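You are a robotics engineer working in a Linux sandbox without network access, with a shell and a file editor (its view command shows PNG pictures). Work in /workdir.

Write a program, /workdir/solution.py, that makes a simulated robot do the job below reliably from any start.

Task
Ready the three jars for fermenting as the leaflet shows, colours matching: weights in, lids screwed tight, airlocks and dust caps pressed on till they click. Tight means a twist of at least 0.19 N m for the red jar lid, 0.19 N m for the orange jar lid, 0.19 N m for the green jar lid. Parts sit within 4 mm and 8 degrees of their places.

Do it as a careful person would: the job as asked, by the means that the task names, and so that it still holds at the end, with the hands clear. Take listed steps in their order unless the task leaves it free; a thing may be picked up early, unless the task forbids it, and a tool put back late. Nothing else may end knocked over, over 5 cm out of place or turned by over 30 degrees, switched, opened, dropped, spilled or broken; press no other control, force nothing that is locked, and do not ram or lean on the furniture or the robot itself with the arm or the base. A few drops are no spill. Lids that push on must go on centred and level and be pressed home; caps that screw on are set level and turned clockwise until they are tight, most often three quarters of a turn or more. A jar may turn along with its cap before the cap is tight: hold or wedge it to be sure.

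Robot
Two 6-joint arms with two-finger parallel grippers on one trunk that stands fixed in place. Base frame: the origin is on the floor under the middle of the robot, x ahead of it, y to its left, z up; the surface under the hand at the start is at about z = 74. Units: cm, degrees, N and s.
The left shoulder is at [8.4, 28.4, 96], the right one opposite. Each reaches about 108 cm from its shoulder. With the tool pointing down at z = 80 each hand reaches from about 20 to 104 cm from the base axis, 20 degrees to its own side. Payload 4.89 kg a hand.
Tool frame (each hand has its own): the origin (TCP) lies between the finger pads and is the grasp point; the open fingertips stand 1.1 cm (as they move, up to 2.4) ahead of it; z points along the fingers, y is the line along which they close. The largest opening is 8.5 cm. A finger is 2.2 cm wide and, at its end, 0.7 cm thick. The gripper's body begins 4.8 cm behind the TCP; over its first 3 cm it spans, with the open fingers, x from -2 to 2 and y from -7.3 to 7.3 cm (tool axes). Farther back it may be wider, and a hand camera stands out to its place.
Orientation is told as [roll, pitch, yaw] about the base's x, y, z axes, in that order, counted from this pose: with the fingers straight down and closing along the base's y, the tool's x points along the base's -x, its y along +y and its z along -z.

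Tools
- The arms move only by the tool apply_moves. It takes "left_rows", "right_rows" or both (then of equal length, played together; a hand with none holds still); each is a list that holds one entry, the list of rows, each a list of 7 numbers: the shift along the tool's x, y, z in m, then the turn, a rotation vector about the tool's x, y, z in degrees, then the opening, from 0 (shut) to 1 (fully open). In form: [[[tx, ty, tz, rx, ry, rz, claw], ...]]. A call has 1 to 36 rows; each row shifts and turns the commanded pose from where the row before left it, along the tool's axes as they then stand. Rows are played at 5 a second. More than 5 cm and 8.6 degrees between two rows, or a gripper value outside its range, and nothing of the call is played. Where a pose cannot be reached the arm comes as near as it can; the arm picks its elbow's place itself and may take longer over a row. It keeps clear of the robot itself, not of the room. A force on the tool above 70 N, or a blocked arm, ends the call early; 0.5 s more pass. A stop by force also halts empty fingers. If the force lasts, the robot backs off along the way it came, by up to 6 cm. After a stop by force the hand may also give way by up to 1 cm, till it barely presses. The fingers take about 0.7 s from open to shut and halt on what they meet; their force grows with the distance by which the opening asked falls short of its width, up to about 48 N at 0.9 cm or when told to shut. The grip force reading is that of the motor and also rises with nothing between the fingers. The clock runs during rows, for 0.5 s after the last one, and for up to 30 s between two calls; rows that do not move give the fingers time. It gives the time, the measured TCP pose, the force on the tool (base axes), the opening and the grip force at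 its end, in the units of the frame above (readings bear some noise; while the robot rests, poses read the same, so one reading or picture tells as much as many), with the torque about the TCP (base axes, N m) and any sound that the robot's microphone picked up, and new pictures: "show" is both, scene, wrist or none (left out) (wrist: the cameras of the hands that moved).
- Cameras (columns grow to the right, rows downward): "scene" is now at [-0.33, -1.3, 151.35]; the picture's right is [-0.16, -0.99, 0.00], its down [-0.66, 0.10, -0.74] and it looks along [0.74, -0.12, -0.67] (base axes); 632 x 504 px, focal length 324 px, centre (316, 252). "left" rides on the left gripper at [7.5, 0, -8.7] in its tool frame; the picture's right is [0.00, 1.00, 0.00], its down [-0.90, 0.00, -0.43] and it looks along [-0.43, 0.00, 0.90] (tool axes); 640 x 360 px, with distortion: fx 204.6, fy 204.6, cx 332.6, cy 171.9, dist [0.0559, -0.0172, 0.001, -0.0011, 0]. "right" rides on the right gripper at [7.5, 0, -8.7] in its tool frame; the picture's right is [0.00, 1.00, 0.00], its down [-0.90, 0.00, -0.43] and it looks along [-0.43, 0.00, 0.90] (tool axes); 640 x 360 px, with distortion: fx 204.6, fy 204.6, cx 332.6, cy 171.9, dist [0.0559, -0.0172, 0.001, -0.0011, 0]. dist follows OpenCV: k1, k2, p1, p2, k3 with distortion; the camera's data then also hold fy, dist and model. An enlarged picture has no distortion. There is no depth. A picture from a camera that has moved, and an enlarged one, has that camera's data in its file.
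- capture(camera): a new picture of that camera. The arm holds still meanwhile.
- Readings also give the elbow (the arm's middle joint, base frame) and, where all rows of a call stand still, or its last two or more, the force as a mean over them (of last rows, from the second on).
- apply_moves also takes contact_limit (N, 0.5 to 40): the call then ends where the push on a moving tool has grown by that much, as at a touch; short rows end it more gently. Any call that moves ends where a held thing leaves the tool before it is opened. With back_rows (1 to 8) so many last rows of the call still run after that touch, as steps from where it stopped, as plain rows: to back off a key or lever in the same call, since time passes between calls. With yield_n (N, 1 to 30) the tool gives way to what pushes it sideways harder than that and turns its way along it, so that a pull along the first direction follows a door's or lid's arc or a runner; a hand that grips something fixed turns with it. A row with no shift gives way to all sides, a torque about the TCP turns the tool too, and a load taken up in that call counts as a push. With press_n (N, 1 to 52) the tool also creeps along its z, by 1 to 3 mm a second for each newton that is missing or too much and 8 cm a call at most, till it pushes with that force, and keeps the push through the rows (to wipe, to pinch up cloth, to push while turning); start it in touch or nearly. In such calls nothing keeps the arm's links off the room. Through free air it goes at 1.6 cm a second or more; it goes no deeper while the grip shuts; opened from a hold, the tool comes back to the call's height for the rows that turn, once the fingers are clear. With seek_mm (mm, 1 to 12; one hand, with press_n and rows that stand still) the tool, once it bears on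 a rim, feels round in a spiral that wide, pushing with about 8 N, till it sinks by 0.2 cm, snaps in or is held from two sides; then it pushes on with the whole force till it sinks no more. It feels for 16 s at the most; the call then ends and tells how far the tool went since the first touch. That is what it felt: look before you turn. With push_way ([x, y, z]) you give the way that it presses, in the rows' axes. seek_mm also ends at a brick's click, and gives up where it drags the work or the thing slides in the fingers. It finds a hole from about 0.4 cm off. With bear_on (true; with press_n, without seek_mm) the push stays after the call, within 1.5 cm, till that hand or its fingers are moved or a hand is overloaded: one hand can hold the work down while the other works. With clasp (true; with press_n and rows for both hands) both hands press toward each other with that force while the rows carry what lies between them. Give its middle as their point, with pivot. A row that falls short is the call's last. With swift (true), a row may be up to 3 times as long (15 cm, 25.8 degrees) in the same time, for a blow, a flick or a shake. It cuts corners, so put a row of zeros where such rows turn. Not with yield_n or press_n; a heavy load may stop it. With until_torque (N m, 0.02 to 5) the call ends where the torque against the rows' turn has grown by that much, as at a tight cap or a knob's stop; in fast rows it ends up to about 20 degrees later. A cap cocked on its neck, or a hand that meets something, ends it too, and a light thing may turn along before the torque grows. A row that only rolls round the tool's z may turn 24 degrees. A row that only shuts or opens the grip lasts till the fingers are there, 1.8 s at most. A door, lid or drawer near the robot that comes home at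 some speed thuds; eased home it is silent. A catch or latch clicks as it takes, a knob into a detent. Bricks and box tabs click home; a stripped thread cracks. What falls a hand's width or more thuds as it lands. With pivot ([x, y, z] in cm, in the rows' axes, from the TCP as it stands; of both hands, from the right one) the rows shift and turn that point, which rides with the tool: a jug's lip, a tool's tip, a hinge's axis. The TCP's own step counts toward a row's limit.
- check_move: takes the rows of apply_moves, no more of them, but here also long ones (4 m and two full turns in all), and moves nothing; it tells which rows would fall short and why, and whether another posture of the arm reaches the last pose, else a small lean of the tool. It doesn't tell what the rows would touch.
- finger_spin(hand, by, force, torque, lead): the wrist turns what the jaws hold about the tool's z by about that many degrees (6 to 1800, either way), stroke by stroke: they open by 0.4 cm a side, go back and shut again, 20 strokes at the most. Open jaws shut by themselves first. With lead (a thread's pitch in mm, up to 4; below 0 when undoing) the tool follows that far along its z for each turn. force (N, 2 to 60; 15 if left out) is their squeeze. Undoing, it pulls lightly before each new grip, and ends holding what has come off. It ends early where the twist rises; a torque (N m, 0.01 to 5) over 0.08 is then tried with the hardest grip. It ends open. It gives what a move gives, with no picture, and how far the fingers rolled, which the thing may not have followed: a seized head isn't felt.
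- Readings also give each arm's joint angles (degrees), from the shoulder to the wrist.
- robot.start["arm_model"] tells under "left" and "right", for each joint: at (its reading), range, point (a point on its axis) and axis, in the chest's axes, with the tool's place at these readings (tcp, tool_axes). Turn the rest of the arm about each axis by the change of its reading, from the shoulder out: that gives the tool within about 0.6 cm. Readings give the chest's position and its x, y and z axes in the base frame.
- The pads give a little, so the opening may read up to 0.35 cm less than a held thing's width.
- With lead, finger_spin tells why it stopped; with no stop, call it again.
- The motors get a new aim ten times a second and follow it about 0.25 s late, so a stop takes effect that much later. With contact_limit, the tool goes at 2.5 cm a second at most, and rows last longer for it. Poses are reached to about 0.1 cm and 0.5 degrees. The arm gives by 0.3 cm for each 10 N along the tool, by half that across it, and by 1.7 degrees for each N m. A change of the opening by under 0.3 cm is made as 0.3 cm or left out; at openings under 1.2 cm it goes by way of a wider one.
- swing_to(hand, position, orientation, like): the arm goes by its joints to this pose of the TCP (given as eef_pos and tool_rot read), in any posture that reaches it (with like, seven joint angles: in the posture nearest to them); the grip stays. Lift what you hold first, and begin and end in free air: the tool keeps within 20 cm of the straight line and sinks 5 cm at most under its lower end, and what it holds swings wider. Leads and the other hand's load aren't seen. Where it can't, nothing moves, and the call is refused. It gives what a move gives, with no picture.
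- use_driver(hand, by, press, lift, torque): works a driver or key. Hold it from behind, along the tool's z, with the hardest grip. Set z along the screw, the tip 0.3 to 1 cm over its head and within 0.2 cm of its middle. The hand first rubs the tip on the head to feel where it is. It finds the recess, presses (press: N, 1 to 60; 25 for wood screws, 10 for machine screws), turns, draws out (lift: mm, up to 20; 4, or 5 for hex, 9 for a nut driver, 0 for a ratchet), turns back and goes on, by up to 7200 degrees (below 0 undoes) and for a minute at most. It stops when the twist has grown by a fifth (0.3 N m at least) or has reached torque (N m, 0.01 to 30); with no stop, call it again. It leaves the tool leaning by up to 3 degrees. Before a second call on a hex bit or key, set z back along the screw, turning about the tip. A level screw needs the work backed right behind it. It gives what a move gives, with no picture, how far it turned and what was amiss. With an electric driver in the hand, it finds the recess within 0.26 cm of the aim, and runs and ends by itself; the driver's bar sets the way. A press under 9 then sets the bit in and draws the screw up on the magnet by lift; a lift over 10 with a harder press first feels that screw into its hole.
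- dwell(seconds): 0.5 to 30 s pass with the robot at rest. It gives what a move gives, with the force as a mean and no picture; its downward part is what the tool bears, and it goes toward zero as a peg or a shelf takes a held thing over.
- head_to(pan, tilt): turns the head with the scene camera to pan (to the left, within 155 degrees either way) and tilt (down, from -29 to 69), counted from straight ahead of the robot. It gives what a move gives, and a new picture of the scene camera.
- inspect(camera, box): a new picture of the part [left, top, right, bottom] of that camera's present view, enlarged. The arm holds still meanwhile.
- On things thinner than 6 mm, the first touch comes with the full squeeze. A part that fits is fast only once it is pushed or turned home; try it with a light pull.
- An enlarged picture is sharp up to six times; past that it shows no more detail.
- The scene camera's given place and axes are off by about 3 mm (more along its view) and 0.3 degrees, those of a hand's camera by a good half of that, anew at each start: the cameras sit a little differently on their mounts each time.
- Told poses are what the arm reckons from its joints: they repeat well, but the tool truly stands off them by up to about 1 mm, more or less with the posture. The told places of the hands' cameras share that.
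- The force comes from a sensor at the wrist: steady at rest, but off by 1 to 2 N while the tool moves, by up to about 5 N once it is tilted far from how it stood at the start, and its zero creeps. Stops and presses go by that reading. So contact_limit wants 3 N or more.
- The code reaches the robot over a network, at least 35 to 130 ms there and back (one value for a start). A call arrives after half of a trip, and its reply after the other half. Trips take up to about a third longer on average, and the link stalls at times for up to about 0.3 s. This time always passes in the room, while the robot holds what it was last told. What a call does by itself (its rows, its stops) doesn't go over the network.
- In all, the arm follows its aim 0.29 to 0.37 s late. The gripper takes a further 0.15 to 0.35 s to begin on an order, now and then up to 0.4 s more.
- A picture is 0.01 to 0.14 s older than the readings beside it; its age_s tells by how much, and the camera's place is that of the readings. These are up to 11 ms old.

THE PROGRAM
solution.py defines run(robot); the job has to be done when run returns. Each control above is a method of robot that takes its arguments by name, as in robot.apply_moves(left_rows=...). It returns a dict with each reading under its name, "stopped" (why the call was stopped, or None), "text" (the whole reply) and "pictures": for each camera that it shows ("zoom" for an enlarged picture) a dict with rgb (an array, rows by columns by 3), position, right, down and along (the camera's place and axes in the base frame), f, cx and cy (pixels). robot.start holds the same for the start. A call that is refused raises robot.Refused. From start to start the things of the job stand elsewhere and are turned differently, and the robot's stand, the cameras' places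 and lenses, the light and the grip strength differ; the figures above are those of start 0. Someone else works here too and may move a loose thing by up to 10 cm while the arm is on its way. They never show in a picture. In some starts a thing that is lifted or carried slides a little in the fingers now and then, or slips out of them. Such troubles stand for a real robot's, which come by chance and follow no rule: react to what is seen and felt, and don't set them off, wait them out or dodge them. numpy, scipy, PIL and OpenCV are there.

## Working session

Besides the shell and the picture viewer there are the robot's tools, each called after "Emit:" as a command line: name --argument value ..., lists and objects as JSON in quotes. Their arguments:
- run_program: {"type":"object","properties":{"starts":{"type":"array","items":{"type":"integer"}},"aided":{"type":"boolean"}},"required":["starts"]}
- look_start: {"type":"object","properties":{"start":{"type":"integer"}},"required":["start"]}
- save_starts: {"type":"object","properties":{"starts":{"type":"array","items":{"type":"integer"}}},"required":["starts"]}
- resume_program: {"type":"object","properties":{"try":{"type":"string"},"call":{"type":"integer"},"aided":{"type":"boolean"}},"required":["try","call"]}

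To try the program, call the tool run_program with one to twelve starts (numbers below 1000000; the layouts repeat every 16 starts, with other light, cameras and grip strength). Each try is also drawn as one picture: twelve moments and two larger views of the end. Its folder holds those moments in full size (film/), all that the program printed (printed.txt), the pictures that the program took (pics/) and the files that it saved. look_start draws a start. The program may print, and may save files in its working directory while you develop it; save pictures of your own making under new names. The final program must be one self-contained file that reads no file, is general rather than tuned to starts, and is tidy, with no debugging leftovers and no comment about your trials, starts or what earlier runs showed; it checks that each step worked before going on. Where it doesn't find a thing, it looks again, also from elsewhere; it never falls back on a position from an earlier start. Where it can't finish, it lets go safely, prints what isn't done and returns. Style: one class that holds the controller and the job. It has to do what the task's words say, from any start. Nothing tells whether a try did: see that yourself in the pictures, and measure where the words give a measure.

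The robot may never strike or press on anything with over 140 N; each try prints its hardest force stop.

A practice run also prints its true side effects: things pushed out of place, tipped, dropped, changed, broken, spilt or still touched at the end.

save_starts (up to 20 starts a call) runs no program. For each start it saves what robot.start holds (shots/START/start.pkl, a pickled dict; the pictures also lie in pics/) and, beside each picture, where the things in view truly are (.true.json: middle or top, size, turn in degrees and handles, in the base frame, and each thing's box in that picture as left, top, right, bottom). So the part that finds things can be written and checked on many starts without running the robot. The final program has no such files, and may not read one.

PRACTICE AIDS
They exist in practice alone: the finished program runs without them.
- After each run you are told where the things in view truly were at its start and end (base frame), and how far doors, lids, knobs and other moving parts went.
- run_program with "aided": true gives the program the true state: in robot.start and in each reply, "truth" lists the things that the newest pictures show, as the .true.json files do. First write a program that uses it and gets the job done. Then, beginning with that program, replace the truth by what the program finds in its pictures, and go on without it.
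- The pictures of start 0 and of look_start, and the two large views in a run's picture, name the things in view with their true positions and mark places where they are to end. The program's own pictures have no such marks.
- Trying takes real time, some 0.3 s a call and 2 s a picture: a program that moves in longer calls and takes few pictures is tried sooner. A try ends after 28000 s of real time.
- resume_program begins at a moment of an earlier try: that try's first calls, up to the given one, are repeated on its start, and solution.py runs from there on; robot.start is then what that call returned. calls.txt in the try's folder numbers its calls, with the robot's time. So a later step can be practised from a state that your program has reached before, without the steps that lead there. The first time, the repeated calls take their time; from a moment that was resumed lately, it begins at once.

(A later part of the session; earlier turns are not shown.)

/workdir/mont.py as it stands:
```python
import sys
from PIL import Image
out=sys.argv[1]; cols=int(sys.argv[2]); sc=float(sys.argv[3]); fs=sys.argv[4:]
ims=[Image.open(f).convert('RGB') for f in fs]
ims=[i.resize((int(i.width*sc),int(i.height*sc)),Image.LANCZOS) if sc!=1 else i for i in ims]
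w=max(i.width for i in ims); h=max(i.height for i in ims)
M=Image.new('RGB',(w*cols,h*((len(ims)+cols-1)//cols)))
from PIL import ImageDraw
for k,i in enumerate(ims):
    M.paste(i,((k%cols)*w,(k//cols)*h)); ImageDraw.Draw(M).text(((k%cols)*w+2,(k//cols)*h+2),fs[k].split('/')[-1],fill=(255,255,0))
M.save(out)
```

Emit:
run_program --starts '[208,209,210,211,212,213,214,215,216,217,218,219]'

```text
start 208: the program ran to its end; ended at 666 s after 331 calls; force stops 0; side effects: none; picture: runs/050_start208/film.png
truly, at the start (base frame, cm): jar holder middle [80.0, -9.7, 75.4], turned 6.0 degrees; radish jar middle [105.0, 14.6, 79.2], turned -58.0 degrees; pickling weight middle [70.2, 7.5, 75.1], turned -159.0 degrees; carrot jar middle [83.2, 24.8, 79.2], turned -118.0 degrees; pickling weight middle [91.8, 12.2, 75.1], turned -121.0 degrees; bean jar middle [68.3, 18.0, 79.2], turned 80.0 degrees; pickling weight middle [69.8, 31.4, 75.1], turned -76.0 degrees; red jar lid middle [71.0, -54.6, 74.9], turned 180.0 degrees; red airlock middle [74.7, -23.5, 75.6], turned 126.0 degrees; red dust cap middle [101.2, 6.1, 74.7], turned -79.0 degrees; orange jar lid middle [74.5, -42.5, 74.9], turned -17.0 degrees; orange airlock middle [89.3, -59.1, 75.6], turned -64.0 degrees; orange dust cap middle [86.6, 1.4, 74.7], turned 50.0 degrees; green jar lid middle [67.6, -33.1, 74.9], turned 126.0 degrees; green airlock middle [93.0, -22.0, 75.6], turned -109.0 degrees; green dust cap middle [76.9, -31.8, 74.7], turned -9.0 degrees
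truly, at the end (base frame, cm): jar holder middle [80.2, -9.7, 75.4], turned 6.0 degrees; radish jar middle [71.7, -10.4, 80.0], turned -60.0 degrees; pickling weight middle [71.8, -10.3, 83.5], turned 140.0 degrees; carrot jar middle [80.3, -9.5, 80.0], turned -47.0 degrees; pickling weight middle [88.8, -8.5, 83.5], turned 116.0 degrees; bean jar middle [88.7, -8.6, 80.0], turned 46.0 degrees; pickling weight middle [80.3, -9.4, 83.5], turned -125.0 degrees; red jar lid middle [71.7, -10.4, 85.0], turned 77.0 degrees; red airlock middle [71.7, -10.4, 88.5], turned 180.0 degrees; red dust cap middle [71.7, -10.4, 91.7], turned -63.0 degrees; orange jar lid middle [80.3, -9.5, 85.0], turned -127.0 degrees; orange airlock middle [80.3, -9.5, 88.5], turned -135.0 degrees; orange dust cap middle [80.3, -9.5, 91.7], turned 80.0 degrees; green jar lid middle [88.7, -8.6, 85.0], turned -111.0 degrees; green airlock middle [88.7, -8.6, 88.5], turned -180.0 degrees; green dust cap middle [88.7, -8.6, 91.7], turned -9.0 degrees

start 209: the program ran to its end; ended at 716 s after 371 calls; force stops 0; side effects: none; picture: runs/050_start209/film.png
truly, at the start (base frame, cm): jar holder middle [86.8, -10.7, 75.4], turned -92.0 degrees; radish jar middle [74.9, 28.3, 79.2], turned -21.0 degrees; pickling weight middle [80.8, 11.6, 75.1], turned 167.0 degrees; carrot jar middle [84.2, 41.2, 79.2], turned 0.0 degrees; pickling weight middle [98.1, -1.8, 75.1], turned 79.0 degrees; bean jar middle [75.5, -9.7, 79.2], turned -163.0 degrees; pickling weight middle [98.2, 6.0, 75.1], turned -2.0 degrees; red jar lid middle [98.5, -39.7, 74.9], turned -157.0 degrees; red airlock middle [73.8, -33.0, 75.6], turned -70.0 degrees; red dust cap middle [71.6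, -1.2, 74.7], turned -143.0 degrees; orange jar lid middle [99.2, -11.6, 74.9], turned -67.0 degrees; orange airlock middle [82.3, -54.2, 75.6], turned -179.0 degrees; orange dust cap middle [82.8, -37.1, 74.7], turned 63.0 degrees; green jar lid middle [68.2, -21.5, 74.9], turned -41.0 degrees; green airlock middle [75.5, -56.8, 75.6], turned -73.0 degrees; green dust cap middle [78.4, 1.4, 74.7], turned -169.0 degrees
truly, at the end (base frame, cm): jar holder middle [86.0, -12.1, 75.4], turned -92.0 degrees; radish jar middle [86.4, -3.7, 80.0], turned -40.0 degrees; pickling weight middle [85.9, -20.4, 83.5], turned 151.0 degrees; carrot jar middle [86.1, -12.0, 80.0], turned -96.0 degrees; pickling weight middle [86.5, -3.7, 83.5], turned -16.0 degrees; bean jar middle [85.9, -20.5, 80.0], turned -179.0 degrees; pickling weight middle [86.3, -11.9, 83.5], turned 7.0 degrees; red jar lid middle [86.4, -3.7, 85.0], turned 146.0 degrees; red airlock middle [86.4, -3.7, 88.5], turned 180.0 degrees; red dust cap middle [86.4, -3.7, 91.7], turned -144.0 degrees; orange jar lid middle [86.1, -12.0, 85.0], turned -163.0 degrees; orange airlock middle [86.1, -12.0, 88.5], turned 180.0 degrees; orange dust cap middle [86.1, -12.0, 91.7], turned 3.0 degrees; green jar lid middle [85.9, -20.5, 85.0], turned 173.0 degrees; green airlock middle [85.9, -20.5, 88.5], turned -179.0 degrees; green dust cap middle [85.9, -20.5, 91.7], turned 177.0 degrees

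start 210: the program ran to its end; ended at 746 s after 366 calls; force stops 0; side effects: none; picture: runs/050_start210/film.png
truly, at the start (base frame, cm): jar holder middle [86.0, -11.0, 75.4], turned -88.0 degrees; radish jar middle [90.5, 37.1, 79.2], turned -107.0 degrees; pickling weight middle [95.7, 9.6, 75.1], turned 44.0 degrees; carrot jar middle [93.0, 20.3, 79.2], turned -133.0 degrees; pickling weight middle [69.1, 13.1, 75.1], turned -27.0 degrees; bean jar middle [83.6, 21.4, 79.2], turned 116.0 degrees; pickling weight middle [71.3, 24.0, 75.1], turned 47.0 degrees; red jar lid middle [67.5, -45.0, 74.9], turned 40.0 degrees; red airlock middle [95.4, -7.1, 75.6], turned -121.0 degrees; red dust cap middle [65.6, -14.2, 74.7], turned 175.0 degrees; orange jar lid middle [80.8, -32.0, 74.9], turned -115.0 degrees; orange airlock middle [71.8, -36.0, 75.6], turned -179.0 degrees; orange dust cap middle [73.2, -11.3, 74.7], turned -173.0 degrees; green jar lid middle [86.4, -54.8, 74.9], turned -68.0 degrees; green airlock middle [99.9, -45.3, 75.6], turned 156.0 degrees; green dust cap middle [76.2, 4.0, 74.7], turned 131.0 degrees
truly, at the end (base frame, cm): jar holder middle [86.2, -10.9, 75.4], turned -89.0 degrees; radish jar middle [86.2, -2.3, 80.0], turned -118.0 degrees; pickling weight middle [86.3, -2.3, 83.5], turned -102.0 degrees; carrot jar middle [86.4, -10.7, 80.0], turned 118.0 degrees; pickling weight middle [86.6, -19.3, 83.5], turned -49.0 degrees; bean jar middle [86.6, -19.3, 80.0], turned 64.0 degrees; pickling weight middle [86.5, -10.6, 83.5], turned -3.0 degrees; red jar lid middle [86.2, -2.3, 85.0], turned 68.0 degrees; red airlock middle [86.2, -2.3, 88.5], turned -171.0 degrees; red dust cap middle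 [86.2, -2.3, 91.7], turned 176.0 degrees; orange jar lid middle [86.4, -10.7, 85.0], turned 167.0 degrees; orange airlock middle [86.4, -10.7, 88.5], turned 179.0 degrees; orange dust cap middle [86.4, -10.7, 91.7], turned 127.0 degrees; green jar lid middle [86.6, -19.3, 85.0], turned 107.0 degrees; green airlock middle [86.6, -19.3, 88.5], turned -165.0 degrees; green dust cap middle [86.6, -19.3, 91.7], turned 131.0 degrees

start 211: the program ran to its end; ended at 621 s after 343 calls; force stops 0; side effects: none; picture: runs/050_start211/film.png
truly, at the start (base frame, cm): jar holder middle [86.7, -19.6, 75.4], turned -85.0 degrees; radish jar middle [105.6, 12.5, 79.2], turned 159.0 degrees; pickling weight middle [65.1, -23.8, 75.1], turned 93.0 degrees; carrot jar middle [89.8, 22.4, 79.2], turned -71.0 degrees; pickling weight middle [63.8, -10.2, 75.1], turned -179.0 degrees; bean jar middle [74.2, -20.7, 79.2], turned -44.0 degrees; pickling weight middle [82.5, 7.7, 75.1], turned -165.0 degrees; red jar lid middle [82.0, -55.8, 74.9], turned -15.0 degrees; red airlock middle [73.2, -64.8, 75.6], turned -25.0 degrees; red dust cap middle [75.5, 11.4, 74.7], turned -94.0 degrees; orange jar lid middle [95.6, -68.3, 74.9], turned -22.0 degrees; orange airlock middle [80.6, -30.6, 75.6], turned -121.0 degrees; orange dust cap middle [78.1, -36.7, 74.7], turned -1.0 degrees; green jar lid middle [98.1, -40.4, 74.9], turned -171.0 degrees; green airlock middle [97.5, -27.8, 75.6], turned -78.0 degrees; green dust cap middle [65.8, -36.7, 74.7], turned 157.0 degrees
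truly, at the end (base frame, cm): jar holder middle [86.9, -19.6, 75.4], turned -85.0 degrees; radish jar middle [86.4, -10.9, 80.0], turned 103.0 degrees; pickling weight middle [87.7, -27.9, 83.5], turned 60.0 degrees; carrot jar middle [87.0, -19.4, 80.0], turned -127.0 degrees; pickling weight middle [87.0, -19.4, 83.5], turned 172.0 degrees; bean jar middle [87.8, -27.9, 80.0], turned -76.0 degrees; pickling weight middle [86.5, -10.9, 83.5], turned -176.0 degrees; red jar lid middle [86.4, -10.9, 85.0], turned -53.0 degrees; red airlock middle [86.4, -10.9, 88.5], turned 180.0 degrees; red dust cap middle [86.4, -10.9, 91.7], turned -139.0 degrees; orange jar lid middle [87.0, -19.4, 85.0], turned -151.0 degrees; orange airlock middle [87.0, -19.4, 88.5], turned -174.0 degrees; orange dust cap middle [87.0, -19.4, 91.7], turned -2.0 degrees; green jar lid middle [87.8, -27.9, 85.0], turned 28.0 degrees; green airlock middle [87.8, -27.9, 88.5], turned -171.0 degrees; green dust cap middle [87.8, -27.9, 91.7], turned 157.0 degrees

start 212: the program ran to its end; ended at 655 s after 339 calls; force stops 0; side effects: none; picture: runs/050_start212/film.png
truly, at the start (base frame, cm): jar holder middle [87.8, -12.9, 75.4], turned 102.0 degrees; radish jar middle [87.0, 10.5, 79.2], turned 140.0 degrees; pickling weight middle [70.2, -11.0, 75.1], turned -144.0 degrees; carrot jar middle [93.6, 33.5, 79.2], turned 8.0 degrees; pickling weight middle [68.1, 2.1, 75.1], turned 22.0 degrees; bean jar middle [77.8, 30.1, 79.2], turned 74.0 degrees; pickling weight middle [69.1, 20.9, 75.1], turned -96.0 degrees; red jar lid middle [71.4, -48.3, 74.9], turned 122.0 degrees; red airlock middle [99.3, -41.7, 75.6], turned -133.0 degrees; red dust cap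 middle [70.4, -17.9, 74.7], turned 167.0 degrees; orange jar lid middle [70.2, -35.2, 74.9], turned -35.0 degrees; orange airlock middle [91.9, -58.2, 75.6], turned 145.0 degrees; orange dust cap middle [66.9, -27.1, 74.7], turned -88.0 degrees; green jar lid middle [82.5, -54.1, 74.9], turned 102.0 degrees; green airlock middle [96.6, -49.6, 75.6], turned -14.0 degrees; green dust cap middle [81.3, -35.0, 74.7], turned 2.0 degrees
truly, at the end (base frame, cm): jar holder middle [87.9, -12.8, 75.4], turned 102.0 degrees; radish jar middle [89.7, -21.0, 80.0], turned 99.0 degrees; pickling weight middle [87.9, -12.6, 83.5], turned -115.0 degrees; carrot jar middle [87.8, -12.7, 80.0], turned -54.0 degrees; pickling weight middle [86.4, -4.3, 83.5], turned -139.0 degrees; bean jar middle [86.3, -4.3, 80.0], turned 47.0 degrees; pickling weight middle [89.7, -21.0, 83.5], turned -139.0 degrees; red jar lid middle [89.7, -21.0, 85.0], turned -6.0 degrees; red airlock middle [89.7, -21.0, 88.5], turned 180.0 degrees; red dust cap middle [89.7, -21.0, 91.7], turned 91.0 degrees; orange jar lid middle [87.8, -12.7, 85.0], turned -139.0 degrees; orange airlock middle [87.8, -12.7, 88.5], turned 179.0 degrees; orange dust cap middle [87.8, -12.7, 91.7], turned 152.0 degrees; green jar lid middle [86.3, -4.3, 85.0], turned 122.0 degrees; green airlock middle [86.3, -4.3, 88.5], turned -173.0 degrees; green dust cap middle [86.3, -4.3, 91.7], turned -118.0 degrees
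Trying again: the third weight doesn't lie as the grasp was planned.

start 213: the program ran to its end; ended at 719 s after 376 calls; force stops 0; side effects: none; picture: runs/050_start213/film.png
truly, at the start (base frame, cm): jar holder middle [86.3, -16.3, 75.4], turned -89.0 degrees; radish jar middle [70.2, -10.4, 79.2], turned -38.0 degrees; pickling weight middle [97.6, -2.9, 75.1], turned 13.0 degrees; carrot jar middle [69.2, 3.6, 79.2], turned -105.0 degrees; pickling weight middle [82.8, 11.2, 75.1], turned -138.0 degrees; bean jar middle [75.6, 23.7, 79.2], turned -176.0 degrees; pickling weight middle [91.6, 25.7, 75.1], turned 135.0 degrees; red jar lid middle [97.8, -39.9, 74.9], turned 64.0 degrees; red airlock middle [76.6, -52.8, 75.6], turned 147.0 degrees; red dust cap middle [73.7, -21.5, 74.7], turned 29.0 degrees; orange jar lid middle [68.0, -44.0, 74.9], turned -42.0 degrees; orange airlock middle [99.4, -49.8, 75.6], turned 115.0 degrees; orange dust cap middle [66.4, -21.1, 74.7], turned 39.0 degrees; green jar lid middle [82.0, -39.2, 74.9], turned -94.0 degrees; green airlock middle [71.9, -30.3, 75.6], turned -78.0 degrees; green dust cap middle [95.8, -27.6, 74.7], turned 158.0 degrees
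truly, at the end (base frame, cm): jar holder middle [86.5, -16.3, 75.4], turned -89.0 degrees; radish jar middle [86.6, -7.6, 80.0], turned 30.0 degrees; pickling weight middle [86.5, -7.6, 83.5], turned -9.0 degrees; carrot jar middle [86.6, -16.1, 80.0], turned -110.0 degrees; pickling weight middle [86.7, -24.8, 83.5], turned 159.0 degrees; bean jar middle [86.7, -24.7, 80.0], turned 15.0 degrees; pickling weight middle [86.7, -16.2, 83.5], turned 125.0 degrees; red jar lid middle [86.6, -7.6, 85.0], turned 74.0 degrees; red airlock middle [86.6, -7.6, 88.5], turned -174.0 degrees; red dust cap middle [86.6, -7.6, 91.7], turned -92.0 degrees; orange jar lid middle [86.6, -16.1, 85.0], turned -93.0 degrees; orange airlock middle [86.6, -16.1, 88.5], turned 180.0 degrees; orange dust cap middle [86.6, -16.1, 91.7], turned -7.0 degrees; green jar lid middle [86.7, -24.7, 85.0], turned 69.0 degrees; green airlock middle [86.7, -24.7, 88.5], turned -180.0 degrees; green dust cap middle [86.7, -24.7, 91.7], turned 129.0 degrees
Trying again: the red airlock doesn't lie as the grasp was planned.

start 214: the program ran to its end; ended at 758 s after 392 calls; force stops 0; side effects: none; picture: runs/050_start214/film.png
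truly, at the start (base frame, cm): jar holder middle [91.6, -5.1, 75.4], turned -92.0 degrees; radish jar middle [94.7, 28.4, 79.2], turned -12.0 degrees; pickling weight middle [81.4, 20.3, 75.1], turned -7.0 degrees; carrot jar middle [94.0, 18.5, 79.2], turned -9.0 degrees; pickling weight middle [67.7, 38.0, 75.1], turned -167.0 degrees; bean jar middle [76.6, 12.7, 79.2], turned 144.0 degrees; pickling weight middle [73.0, 27.5, 75.1], turned 41.0 degrees; red jar lid middle [77.6, -10.7, 74.9], turned 152.0 degrees; red airlock middle [82.3, -35.5, 75.6], turned 95.0 degrees; red dust cap middle [86.3, 13.5, 74.7], turned 138.0 degrees; orange jar lid middle [74.2, -39.0, 74.9], turned -105.0 degrees; orange airlock middle [74.3, -50.9, 75.6], turned 156.0 degrees; orange dust cap middle [70.1, -1.5, 74.7], turned 96.0 degrees; green jar lid middle [83.5, -51.1, 74.9], turned 95.0 degrees; green airlock middle [96.9, -37.8, 75.6], turned 73.0 degrees; green dust cap middle [82.6, -1.5, 74.7], turned -90.0 degrees
truly, at the end (base frame, cm): jar holder middle [86.8, -5.0, 75.4], turned -86.0 degrees; radish jar middle [86.3, 3.3, 80.0], turned 2.0 degrees; pickling weight middle [87.0, -4.7, 83.5], turned -148.0 degrees; carrot jar middle [86.9, -4.9, 80.0], turned -74.0 degrees; pickling weight middle [86.3, 3.3, 83.5], turned -92.0 degrees; bean jar middle [87.3, -13.4, 80.0], turned 130.0 degrees; pickling weight middle [87.2, -13.2, 83.5], turned -3.0 degrees; red jar lid middle [86.3, 3.3, 85.0], turned 112.0 degrees; red airlock middle [86.3, 3.3, 88.5], turned -172.0 degrees; red dust cap middle [86.3, 3.3, 91.7], turned -172.0 degrees; orange jar lid middle [86.9, -4.9, 85.0], turned -60.0 degrees; orange airlock middle [86.9, -4.9, 88.5], turned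 -171.0 degrees; orange dust cap middle [86.9, -4.9, 91.7], turned 100.0 degrees; green jar lid middle [87.3, -13.4, 85.0], turned -46.0 degrees; green airlock middle [87.3, -13.4, 88.5], turned 149.0 degrees; green dust cap middle [87.3, -13.4, 91.7], turned -165.0 degrees
Trying again: the green airlock is no longer where it was.

start 215: the program ran to its end; ended at 731 s after 367 calls; force stops 0; side effects: none; picture: runs/050_start215/film.png
truly, at the start (base frame, cm): jar holder middle [90.2, -7.0, 75.4], turned 89.0 degrees; radish jar middle [87.1, 44.3, 79.2], turned 86.0 degrees; pickling weight middle [79.4, -8.9, 75.1], turned -88.0 degrees; carrot jar middle [76.7, 22.7, 79.2], turned 179.0 degrees; pickling weight middle [77.3, -1.5, 75.1], turned 7.0 degrees; bean jar middle [73.5, 13.7, 79.2], turned -136.0 degrees; pickling weight middle [77.3, 4.8, 75.1], turned 6.0 degrees; red jar lid middle [70.3, -47.4, 74.9], turned 32.0 degrees; red airlock middle [96.0, -27.0, 75.6], turned 79.0 degrees; red dust cap middle [69.2, -26.3, 74.7], turned -29.0 degrees; orange jar lid middle [78.3, -25.5, 74.9], turned 143.0 degrees; orange airlock middle [82.9, -48.9, 75.6], turned 93.0 degrees; orange dust cap middle [69.5, -8.8, 74.7], turned -145.0 degrees; green jar lid middle [101.4, -42.7, 74.9], turned 82.0 degrees; green airlock middle [69.2, -34.4, 75.6], turned -172.0 degrees; green dust cap middle [86.4, 17.6, 74.7], turned -121.0 degrees
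truly, at the end (base frame, cm): jar holder middle [87.0, -6.5, 75.4], turned 101.0 degrees; radish jar middle [88.7, -14.7, 80.0], turned 7.0 degrees; pickling weight middle [87.2, -6.2, 83.5], turned 133.0 degrees; carrot jar middle [87.2, -6.3, 80.0], turned 56.0 degrees; pickling weight middle [88.8, -14.7, 83.5], turned -57.0 degrees; bean jar middle [85.6, 1.9, 80.0], turned -125.0 degrees; pickling weight middle [85.7, 2.0, 83.5], turned 100.0 degrees; red jar lid middle [88.7, -14.7, 85.0], turned -114.0 degrees; red airlock middle [88.7, -14.7, 88.5], turned -157.0 degrees; red dust cap middle [88.7, -14.7, 91.7], turned -118.0 degrees; orange jar lid middle [87.2, -6.3, 85.0], turned 176.0 degrees; orange airlock middle [87.2, -6.3, 88.5], turned -166.0 degrees; orange dust cap middle [87.2, -6.3, 91.7], turned 88.0 degrees; green jar lid middle [85.6, 1.9, 85.0], turned 41.0 degrees; green airlock middle [85.6, 1.9, 88.5], turned -179.0 degrees; green dust cap middle [85.6, 1.9, 91.7], turned -121.0 degrees
Trying again: the first weight doesn't lie as the grasp was planned.

start 216: the program ran to its end; ended at 750 s after 372 calls; force stops 0; side effects: none; picture: runs/050_start216/film.png
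truly, at the start (base frame, cm): jar holder middle [86.9, -3.3, 75.4], turned -88.0 degrees; radish jar middle [77.1, 2.7, 79.2], turned 2.0 degrees; pickling weight middle [88.7, 19.7, 75.1], turned -46.0 degrees; carrot jar middle [94.5, 43.0, 79.2], turned -33.0 degrees; pickling weight middle [98.4, 8.1, 75.1], turned 57.0 degrees; bean jar middle [76.3, 11.3, 79.2], turned 149.0 degrees; pickling weight middle [78.0, 32.0, 75.1], turned 21.0 degrees; red jar lid middle [91.1, -50.2, 74.9], turned -70.0 degrees; red airlock middle [97.2, -4.9, 75.6], turned 110.0 degrees; red dust cap middle [66.0, -18.3, 74.7], turned -60.0 degrees; orange jar lid middle [78.4, -27.2, 74.9], turned 51.0 degrees; orange airlock middle [99.2, -32.5, 75.6], turned 126.0 degrees; orange dust cap middle [66.7, -28.8, 74.7], turned -17.0 degrees; green jar lid middle [98.0, -19.9, 74.9], turned -117.0 degrees; green airlock middle [77.4, -16.1, 75.6], turned 67.0 degrees; green dust cap middle [69.2, -0.3, 74.7], turned 73.0 degrees
truly, at the end (base frame, cm): jar holder middle [86.0, -3.2, 75.4], turned -89.0 degrees; radish jar middle [86.0, 5.4, 80.0], turned 44.0 degrees; pickling weight middle [86.4, -11.5, 83.5], turned -79.0 degrees; carrot jar middle [86.2, -3.1, 80.0], turned -107.0 degrees; pickling weight middle [86.3, -3.0, 83.5], turned -47.0 degrees; bean jar middle [86.3, -11.6, 80.0], turned 176.0 degrees; pickling weight middle [86.1, 5.4, 83.5], turned 76.0 degrees; red jar lid middle [86.0, 5.4, 85.0], turned -51.0 degrees; red airlock middle [86.0, 5.4, 88.5], turned -175.0 degrees; red dust cap middle [86.0, 5.4, 91.7], turned 46.0 degrees; orange jar lid middle [86.2, -3.1, 85.0], turned -135.0 degrees; orange airlock middle [86.2, -3.1, 88.5], turned 180.0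 degrees; orange dust cap middle [86.2, -3.1, 91.7], turned -17.0 degrees; green jar lid middle [86.3, -11.6, 85.0], turned 60.0 degrees; green airlock middle [86.3, -11.6, 88.5], turned 171.0 degrees; green dust cap middle [86.3, -11.6, 91.7], turned -1.0 degrees

start 217: the program ran to its end; ended at 587 s after 316 calls; force stops 0; side effects: none; picture: runs/050_start217/film.png
truly, at the start (base frame, cm): jar holder middle [83.2, -23.9, 75.4], turned -86.0 degrees; radish jar middle [102.5, 5.3, 79.2], turned -95.0 degrees; pickling weight middle [70.2, -1.6, 75.1], turned 61.0 degrees; carrot jar middle [79.7, 9.2, 79.2], turned 86.0 degrees; pickling weight middle [70.0, -21.3, 75.1], turned -16.0 degrees; bean jar middle [92.3, -0.6, 79.2], turned -157.0 degrees; pickling weight middle [83.4, 18.0, 75.1], turned -20.0 degrees; red jar lid middle [82.6, -56.4, 74.9], turned -176.0 degrees; red airlock middle [104.5, -45.3, 75.6], turned -143.0 degrees; red dust cap middle [76.8, -5.5, 74.7], turned -176.0 degrees; orange jar lid middle [80.3, -69.3, 74.9], turned 137.0 degrees; orange airlock middle [72.6, -34.1, 75.6], turned 95.0 degrees; orange dust cap middle [97.6, -37.5, 74.7], turned 69.0 degrees; green jar lid middle [69.9, -43.9, 74.9], turned -28.0 degrees; green airlock middle [95.1, -23.7, 75.6], turned 83.0 degrees; green dust cap middle [65.9, -28.5, 74.7], turned -177.0 degrees
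truly, at the end (base frame, cm): jar holder middle [83.4, -23.9, 75.4], turned -86.0 degrees; radish jar middle [82.9, -15.3, 80.0], turned -134.0 degrees; pickling weight middle [83.5, -23.8, 83.5], turned 49.0 degrees; carrot jar middle [83.5, -23.7, 80.0], turned 73.0 degrees; pickling weight middle [84.1, -32.3, 83.5], turned -31.0 degrees; bean jar middle [84.1, -32.2, 80.0], turned 98.0 degrees; pickling weight middle [82.9, -15.3, 83.5], turned -28.0 degrees; red jar lid middle [82.9, -15.3, 85.0], turned 147.0 degrees; red airlock middle [82.9, -15.3, 88.5], turned 179.0 degrees; red dust cap middle [82.9, -15.3, 91.7], turned -146.0 degrees; orange jar lid middle [83.5, -23.7, 85.0], turned 6.0 degrees; orange airlock middle [83.5, -23.7, 88.5], turned -164.0 degrees; orange dust cap middle [83.5, -23.7, 91.7], turned 24.0 degrees; green jar lid middle [84.1, -32.2, 85.0], turned 157.0 degrees; green airlock middle [84.1, -32.2, 88.5], turned 179.0 degrees; green dust cap middle [84.1, -32.2, 91.7], turned -177.0 degrees

start 218: the program ran to its end; ended at 738 s after 363 calls; force stops 0; side effects: none; picture: runs/050_start218/film.png
truly, at the start (base frame, cm): jar holder middle [85.6, -4.4, 75.4], turned -89.0 degrees; radish jar middle [81.5, 31.9, 79.2], turned 137.0 degrees; pickling weight middle [66.7, -1.7, 75.1], turned 55.0 degrees; carrot jar middle [70.6, 19.7, 79.2], turned 125.0 degrees; pickling weight middle [100.0, 25.3, 75.1], turned -119.0 degrees; bean jar middle [86.3, 19.6, 79.2], turned -73.0 degrees; pickling weight middle [66.4, 8.5, 75.1], turned -94.0 degrees; red jar lid middle [70.8, -48.8, 74.9], turned -91.0 degrees; red airlock middle [81.4, -26.3, 75.6], turned 110.0 degrees; red dust cap middle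 [66.5, -12.4, 74.7], turned -152.0 degrees; orange jar lid middle [97.6, 2.6, 74.9], turned 111.0 degrees; orange airlock middle [68.0, -31.6, 75.6], turned 170.0 degrees; orange dust cap middle [69.3, -22.7, 74.7], turned -103.0 degrees; green jar lid middle [79.1, -41.4, 74.9], turned 176.0 degrees; green airlock middle [75.8, -6.1, 75.6], turned -9.0 degrees; green dust cap middle [94.7, -17.5, 74.7], turned -133.0 degrees
truly, at the end (base frame, cm): jar holder middle [85.7, -4.4, 75.4], turned -89.0 degrees; radish jar middle [85.7, 4.1, 80.0], turned 145.0 degrees; pickling weight middle [86.0, -12.7, 83.5], turned 42.0 degrees; carrot jar middle [85.9, -4.2, 80.0], turned 48.0 degrees; pickling weight middle [85.9, -4.3, 83.5], turned 164.0 degrees; bean jar middle [86.0, -12.7, 80.0], turned -71.0 degrees; pickling weight middle [85.7, 4.1, 83.5], turned -72.0 degrees; red jar lid middle [85.7, 4.1, 85.0], turned -173.0 degrees; red airlock middle [85.7, 4.1, 88.5], turned 179.0 degrees; red dust cap middle [85.7, 4.1, 91.7], turned -47.0 degrees; orange jar lid middle [85.9, -4.2, 85.0], turned -83.0 degrees; orange airlock middle [85.9, -4.2, 88.5], turned -180.0 degrees; orange dust cap middle [85.9, -4.2, 91.7], turned 153.0 degrees; green jar lid middle [86.0, -12.7, 85.0], turned 29.0 degrees; green airlock middle [86.0, -12.7, 88.5], turned -171.0 degrees; green dust cap middle [86.0, -12.7, 91.7], turned -148.0 degrees

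start 219: the program ran to its end; ended at 667 s after 325 calls; force stops 0; side effects: none; picture: runs/050_start219/film.png
truly, at the start (base frame, cm): jar holder middle [89.7, -0.7, 75.4], turned -129.0 degrees; radish jar middle [66.7, 18.2, 79.2], turned -73.0 degrees; pickling weight middle [72.2, 7.1, 75.1], turned -92.0 degrees; carrot jar middle [74.8, 36.8, 79.2], turned -101.0 degrees; pickling weight middle [82.9, 24.2, 75.1], turned 2.0 degrees; bean jar middle [96.4, 26.1, 79.2], turned -108.0 degrees; pickling weight middle [94.3, 43.2, 75.1], turned 22.0 degrees; red jar lid middle [79.7, -27.9, 74.9], turned -114.0 degrees; red airlock middle [72.3, -44.5, 75.6], turned 75.0 degrees; red dust cap middle [80.9, 16.9, 74.7], turned -87.0 degrees; orange jar lid middle [103.4, -35.8, 74.9], turned -120.0 degrees; orange airlock middle [92.3, -32.2, 78.1], turned -85.0 degrees; orange dust cap middle [80.1, -40.9, 74.7], turned 157.0 degrees; green jar lid middle [72.0, -54.2, 74.9], turned 158.0 degrees; green airlock middle [91.1, -49.3, 75.6], turned 122.0 degrees; green dust cap middle [70.4, -19.9, 74.7], turned -39.0 degrees
truly, at the end (base frame, cm): jar holder middle [84.4, 0.8, 75.4], turned -117.0 degrees; radish jar middle [88.4, 8.5, 80.0], turned -9.0 degrees; pickling weight middle [80.7, -6.8, 83.5], turned -109.0 degrees; carrot jar middle [84.3, 1.0, 80.0], turned 44.0 degrees; pickling weight middle [88.5, 8.4, 83.5], turned 82.0 degrees; bean jar middle [80.7, -6.8, 80.0], turned -125.0 degrees; pickling weight middle [84.3, 0.9, 83.5], turned 94.0 degrees; red jar lid middle [88.4, 8.5, 85.0], turned 29.0 degrees; red airlock middle [88.4, 8.5, 88.5], turned 150.0 degrees; red dust cap middle [88.4, 8.5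, 91.7], turned -87.0 degrees; orange jar lid middle [84.3, 1.0, 85.0], turned 110.0 degrees; orange airlock middle [84.3, 1.0, 88.5], turned -85.0 degrees; orange dust cap middle [84.3, 1.0, 91.7], turned 157.0 degrees; green jar lid middle [80.7, -6.8, 85.0], turned 129.0 degrees; green airlock middle [80.7, -6.8, 88.5], turned -180.0 degrees; green dust cap middle [80.7, -6.8, 91.7], turned -39.0 degrees
Trying again: the orange jar doesn't lie as the grasp was planned.
```

```bash
cd /workdir && md5sum solution.py && ls src && cat build.sh && grep -n "    def " solution.py && sed -n 1,91p solution.py
```

```text
406b9e3537a3a2a40c4b068ef1f95a6b  solution.py
a_base.py
b_see.py
c_plan.py
d_move.py
e_job.py
cat src/a_base.py src/b_see.py src/c_plan.py src/d_move.py src/e_job.py > main.py
if [ "$1" = final ]; then cp main.py solution.py; else cat main.py dev.py $@ > solution.py; fi
python -c "import solution"
461:    def __init__(self, robot):
485:    def view_of(self, picture, camera):
498:    def develop(self, view):
513:    def tinted(tints, *names):
516:    def enlarge(self, camera, low, high):
524:    def look(self, hand, points, margin=1.5):
534:    def panorama(self):
552:    def calibrate(self, hand):
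567:    def things(self, *but):
573:    def box_round(kind, points, low, high):
580:    def blobs(mask):
585:    def on_table(self, points, margin):
589:    def table_spots(self, margin):
595:    def stretch(points):
599:    def find_table(self, view):
624:    def unexplained(self, view, sought):
637:    def share_of(self, view, thing, *tints):
646:    def postures(thing):
654:    def find_racked(self, view, part):
663:    def candidates(self, view, thing):
680:    def gap_round(self, thing, pose):
686:    def search(self, view, thing):
707:    def place(self, thing, pose):
719:    def in_sight(self, view, thing, points):
739:    def showing(self, view, thing):
743:    def fit(self, view, thing, shifts, turns=(), pivot=None):
764:    def fit_resting(self, view, thing, spread):
772:    def refind(self, view, thing):
784:    def find_seated(self, view, part, colour):
796:    def label_votes(self, view):
814:    def seated(self, kind, colour):
822:    def built_by(self, kind):
826:    def open_seats(self, part):
831:    def jar_for(self, part):
835:    def loose(self):
840:    def grasp_poses(part, yaws, tilts, endwise=False):
854:    def gripped(part, pos, rot):
863:    def hover_rise(part):
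868:    def grasps(self, part, obstacles, price=lambda hand, tilt: 0, tried=TILTS):
906:    def releases(hand, load, centre, tilt, rise, peek, obstacles):
926:    def mountings(self, hand, load, colour):
935:    def mounting_price(self, part, colour):
938:        def price(hand, tilt):
946:    def fastening(self, part):
960:    def free_spots(self, part, start, goal, lying):
971:    def stopover(self, part, colour, holds, start):
990:    def choose_grasp(self, part, colour, aside):
999:        def righting(hand, tilt):
1016:    def room_for(self, part, grasp, obstacles):
1021:    def gets_walled_in(self, part):
1027:    def blockers(self, part):
1039:    def headroom(self):
1045:    def hazards(self):
1051:    def route(self, hand, goal, width, load):
1063:        def room(poses, low=0.0):
1072:        def free(poses, margin):
1101:    def viewpoint(self, target, facing=None):
1116:    def holder_goal(self):
1146:    def holder_carry(self, goal):
1166:    def frame(self, hand):
1171:    def pose(self, hand):
1175:    def width(self, hand):
1178:    def burden(self, hand):
1182:    def held(self):
1186:    def play(self, hand, rows, **options):
1197:    def follow(self, hand, poses, **options):
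1214:    def glide(self, hand, goal, step=1.5, **options):
1221:    def rise(self, hand, height):
1226:    def grip(self, hand, opening):
1230:    def travel(self, hand, goal, opening=None):
1251:    def park(self, hand):
1256:    def roll_room(self, hand):
1260:    def roll(self, hand, degrees, step, **options):
1266:    def press(self, hand, force, rows):
1273:    def missing(self):
1277:    def scan(self, view):
1283:    def look_down(self, target, facing=None):
1289:    def survey(self):
1303:    def hunt(self, everywhere):
1319:    def look_over(self, part):
1326:    def recover(self):
1335:    def seek(self, kind):
1346:    def get_bearings(self):
1379:    def watch(self, hand, part, margin):
1397:    def take(self, part, grasp):
1402:        def aim():
1442:    def by_the_neck(self):
1446:    def check_load(self, view):
1453:        def best(slides, spread, swing):
1473:    def let_go(self, slack, rise):
1482:    def put_aside(self, colour):
1510:    def find_seat(self, view, colour):
1518:    def line_up(self, colour):
1538:    def insert(self, colour, yaw, asides):
1557:    def press_home(self, hand, forces):
1565:    def leave_weight(self, idle):
1580:    def mount(self, colour):
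1602:    def confirm(self, hand, part, colour):
1612:    def bears(self, hand, torque, idle, angle, force):
1617:    def screw_down(self, hand, lid):
1636:    def fasten(self, part):
1658:    def shift(self, part):
1670:    def fetch_holder(self):
1699:    def holder_in_reach(self):
1702:    def advance(self, kind):
1725:    def persist(self, step, finished):
1747:    def undone(self, *kinds):
1750:    def withdraw(self):
1764:    def run(self):
"""Readies three jars for fermenting: jars into the holder, weights, lids, airlocks, dust caps.

Units are cm, degrees and newtons, in the base frame. A tool pose is [x, y, z, yaw, tilt]: the
fingers always close along a level line, and a positive tilt puts the hand camera underneath.
"""
import re
from contextlib import suppress
from functools import cache
from itertools import product
from types import SimpleNamespace as Record

import cv2
import numpy as np
from scipy.ndimage import gaussian_filter1d, maximum_filter1d
from scipy.sparse.csgraph import dijkstra
from scipy.spatial.transform import Rotation

TABLE = 74.0
X, Y, UP = np.eye(3)
DOWNWARD = np.diag([-1.0, 1.0, -1.0])
SIDES = {"left": -1, "right": 1}
COLOURS = ("red", "orange", "green")
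STAGES = ("jar", "weight", "lid", "airlock", "cap")
PUSH_FITS = ("airlock", "cap")
ARM_BASE = np.array([6.0, 42.0, 96.02])
UPPER_ARM, FOREARM, WRIST_ASIDE, WRIST_LINK, TOOL_LENGTH = 42.5, 39.2, 13.4, 10.0, 24.21
ELBOW, FINGER = np.array([13.0, 42.0, 13.0]), 2.2
CAMERA_PLACE, CAMERA_SIGHT = np.array([7.5, 0, -8.7]), np.array([-0.43, 0, 0.903])
CAMERA_AXES = np.transpose([Y, np.cross(CAMERA_SIGHT, Y), CAMERA_SIGHT])
PAD_EDGES = [((0.94, 4.53, -2.3), (0.94, 4.53, 0.3)), ((0.94, 5.06, -2.3), (0.94, 5.06, -0.1)),
             ((0.94, 4.53, -2.48), (0.94, 5.06, -2.48)), ((0.94, 4.53, 1.01), (0.94, 5.06, 1.01)),
             ((-1.06, 4.26, -2.3), (-1.06, 4.26, 0.2))]
PARKED = {"left": np.array([48.0, 54, 108, 0, 0]), "right": np.array([48.0, -58, 108, 0, 0])}
YAWS = np.arange(-180.0, 180, 15)
TILTS, FINE_TILTS = np.arange(-60.0, 61, 15), np.arange(-66.0, 67, 3)

# The parts are round. layers: (low, high, radius there, radius there, paint), from the foot up;
# hollow: height and radius of the recess underneath; rims: (height, radius) of the sharp edges;
# grips: for each lean of the axis at which the part can rest, the grip's height and width, and
# how far the fingertips reach past it; seat: height of the mounted part's foot over the table;
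# entry: how far it goes into or onto the part below; tilts: the least, best and greatest tilt of
# the tool for mounting it.
SHAPES = {
    "jar": Record(
        layers=[(0.3, 8.5, 2.75, 2.75, "glass"), (9.1, 10.5, 2.48, 2.48, "glass"),
                (0.4, 7.6, 2.38, 2.38, "colour")],
        rims=[(10.5, 2.48), (10.5, 2.24), (7.6, 2.26)],
        radius=2.75, height=10.5, hollow=(0, 0), seat=0.8, entry=2.0, tilts=(-65, 0, 65),
        grips={0: (7.5, 5.5, 1.1), 90: (6.0, 5.5, 1.1)}),
    "weight": Record(
        layers=[(0.0, 0.7, 2.05, 2.05, "colour"), (0.7, 2.2, 0.7, 0.7, "colour")],
        rims=[(0.1, 2.05), (0.7, 2.05), (2.17, 0.6)],
        radius=2.05, height=2.2, hollow=(0, 0), seat=8.4, entry=2.9, tilts=(-4, 0, 4),
        grips={0: (1.9, 1.4, 0.4), 134: (0.6, 4.1, 0.4)}),
    "lid": Record(
        layers=[(0.0, 1.6, 2.9, 2.9, "colour"), (1.6, 1.9, 0.94, 0.94, "black")],
        rims=[(0.04, 2.89), (1.6, 2.89), (1.6, 0.94), (1.87, 0.94), (0.0, 2.53), (1.3, 2.53)],
        radius=2.9, height=1.9, hollow=(1.3, 2.53), seat=10.05, entry=1.25, tilts=(-50, 0, 50),
        grips={0: (1.0, 5.76, 0.65), 90: (1.15, 5.76, 0.6), 180: (0.7, 5.76, 0.8)}),
    "airlock": Record(
        layers=[(3.0, 6.9, 1.6, 1.6, "glass"), (3.0, 5.55, 0.8, 0.8, "pale"),
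                (0.0, 0.9, 0.4, 0.4, "colour"), (0.9, 1.8, 0.89, 0.89, "colour"),
                (1.8, 2.6, 0.89, 1.59, "colour"), (2.6, 3.0, 1.59, 1.59, "colour")],
        rims=[(0.04, 0.34), (0.9, 0.89), (2.6, 1.59), (3.0, 1.6), (6.9, 1.59)],
        radius=1.6, height=6.9, hollow=(0, 0), seat=11.0, entry=0.95, tilts=(25, 45, 95),
        grips={0: (4.6, 3.18, 1.1), 90: (4.6, 3.18, 1.1)}),
    "cap": Record(
        layers=[(0.0, 1.4, 1.95, 1.95, "colour")],
        rims=[(0.06, 1.95), (1.36, 1.92), (0.0, 1.68), (1.0, 1.68)],
        radius=1.95, height=1.4, hollow=(1.0, 1.68), seat=16.9, entry=1.0, tilts=(-50, 0, 50),
        grips={0: (0.9, 3.9, 0.6), 90: (1.05, 3.9, 0.55), 180: (0.6, 3.9, 0.7)}),
}
HOLDER = np.array([26.0, 8.4, 2.8])
RACK = np.array([19.0, 5.0, 1.55])
RACK_HOLES = np.array([(x, 0, 0.65) for x in (-6.8, 0, 6.8)])
POCKETS = {"red": -8.5, "orange": 0.0, "green": 8.5}
POCKET_RADIUS, WEB = 2.88, 3.1
JAR_SLIDE = 2.2  # extra room kept under a carried jar, which may slide down to its rim in the fingers
TIGHT = 0.28  # N m: the 0.19 that is asked for, with a margin for the sensor's noise
SNUG = 0.4  # N m: the limit of a last short turn, in which the jar may turn along

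# Hues as (log red/green, log blue/green), once the picture is balanced on the table top.
TABLE_RGB = np.array([72.0, 95.0, 128.0])
HUES = [("table", -0.28, 0.30), ("glass", -0.13, 0.13), ("white", -0.02, 0.0),
        ("wood", 0.26, -0.38), ("red", 1.15, 0.03), ("red", 0.75, 0.25),
        ("orange", 0.52, -0.72), ("orange", 0.62, -0.5), ("green", -0.8, -0.56),
        ("green", -0.4, -0.62), ("pale red", 0.28, 0.09), ("pale orange", 0.2, -0.13),
        ("pale green", -0.35, -0.1)]
TINTS = [name for name, _, _ in HUES] + ["black", "known"]
```

```bash
cd /workdir && python mont.py m1.png 4 0.54 runs/050_start219/pics/000_scene.png $(ls runs/050_start219/pics/*zoom.png | sed -n 1,15p) && sed -n 1,50p runs/050_start219/calls.txt
```

```text
1 0.1 s inspect
2 2.7 s apply_moves
3 2.9 s inspect
4 5.7 s apply_moves
5 6.9 s head_to
6 7.1 s inspect
7 7.3 s inspect
8 7.4 s inspect
9 14.0 s apply_moves
10 14.1 s inspect
11 21.1 s apply_moves
12 27.2 s apply_moves
13 27.3 s inspect
14 30.2 s apply_moves
15 32.4 s apply_moves
16 33.4 s apply_moves
17 36.2 s apply_moves
18 38.8 s apply_moves
19 40.8 s apply_moves
20 42.4 s apply_moves
21 42.5 s inspect
22 49.2 s apply_moves
23 52.5 s apply_moves
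24 52.7 s inspect
25 52.9 s inspect
26 55.1 s dwell
27 55.3 s inspect
28 58.8 s apply_moves
29 59.0 s inspect
30 59.1 s inspect
31 59.3 s inspect
32 63.7 s apply_moves
33 63.8 s inspect
34 64.9 s apply_moves
35 67.9 s apply_moves
36 68.0 s inspect
37 69.1 s apply_moves
38 71.5 s apply_moves
39 73.3 s apply_moves
40 79.3 s apply_moves
41 79.4 s inspect
42 81.4 s apply_moves
43 85.5 s apply_moves
44 87.5 s apply_moves
45 89.2 s apply_moves
46 89.4 s inspect
47 93.1 s apply_moves
48 93.3 s inspect
49 94.4 s apply_moves
50 97.1 s apply_moves
```

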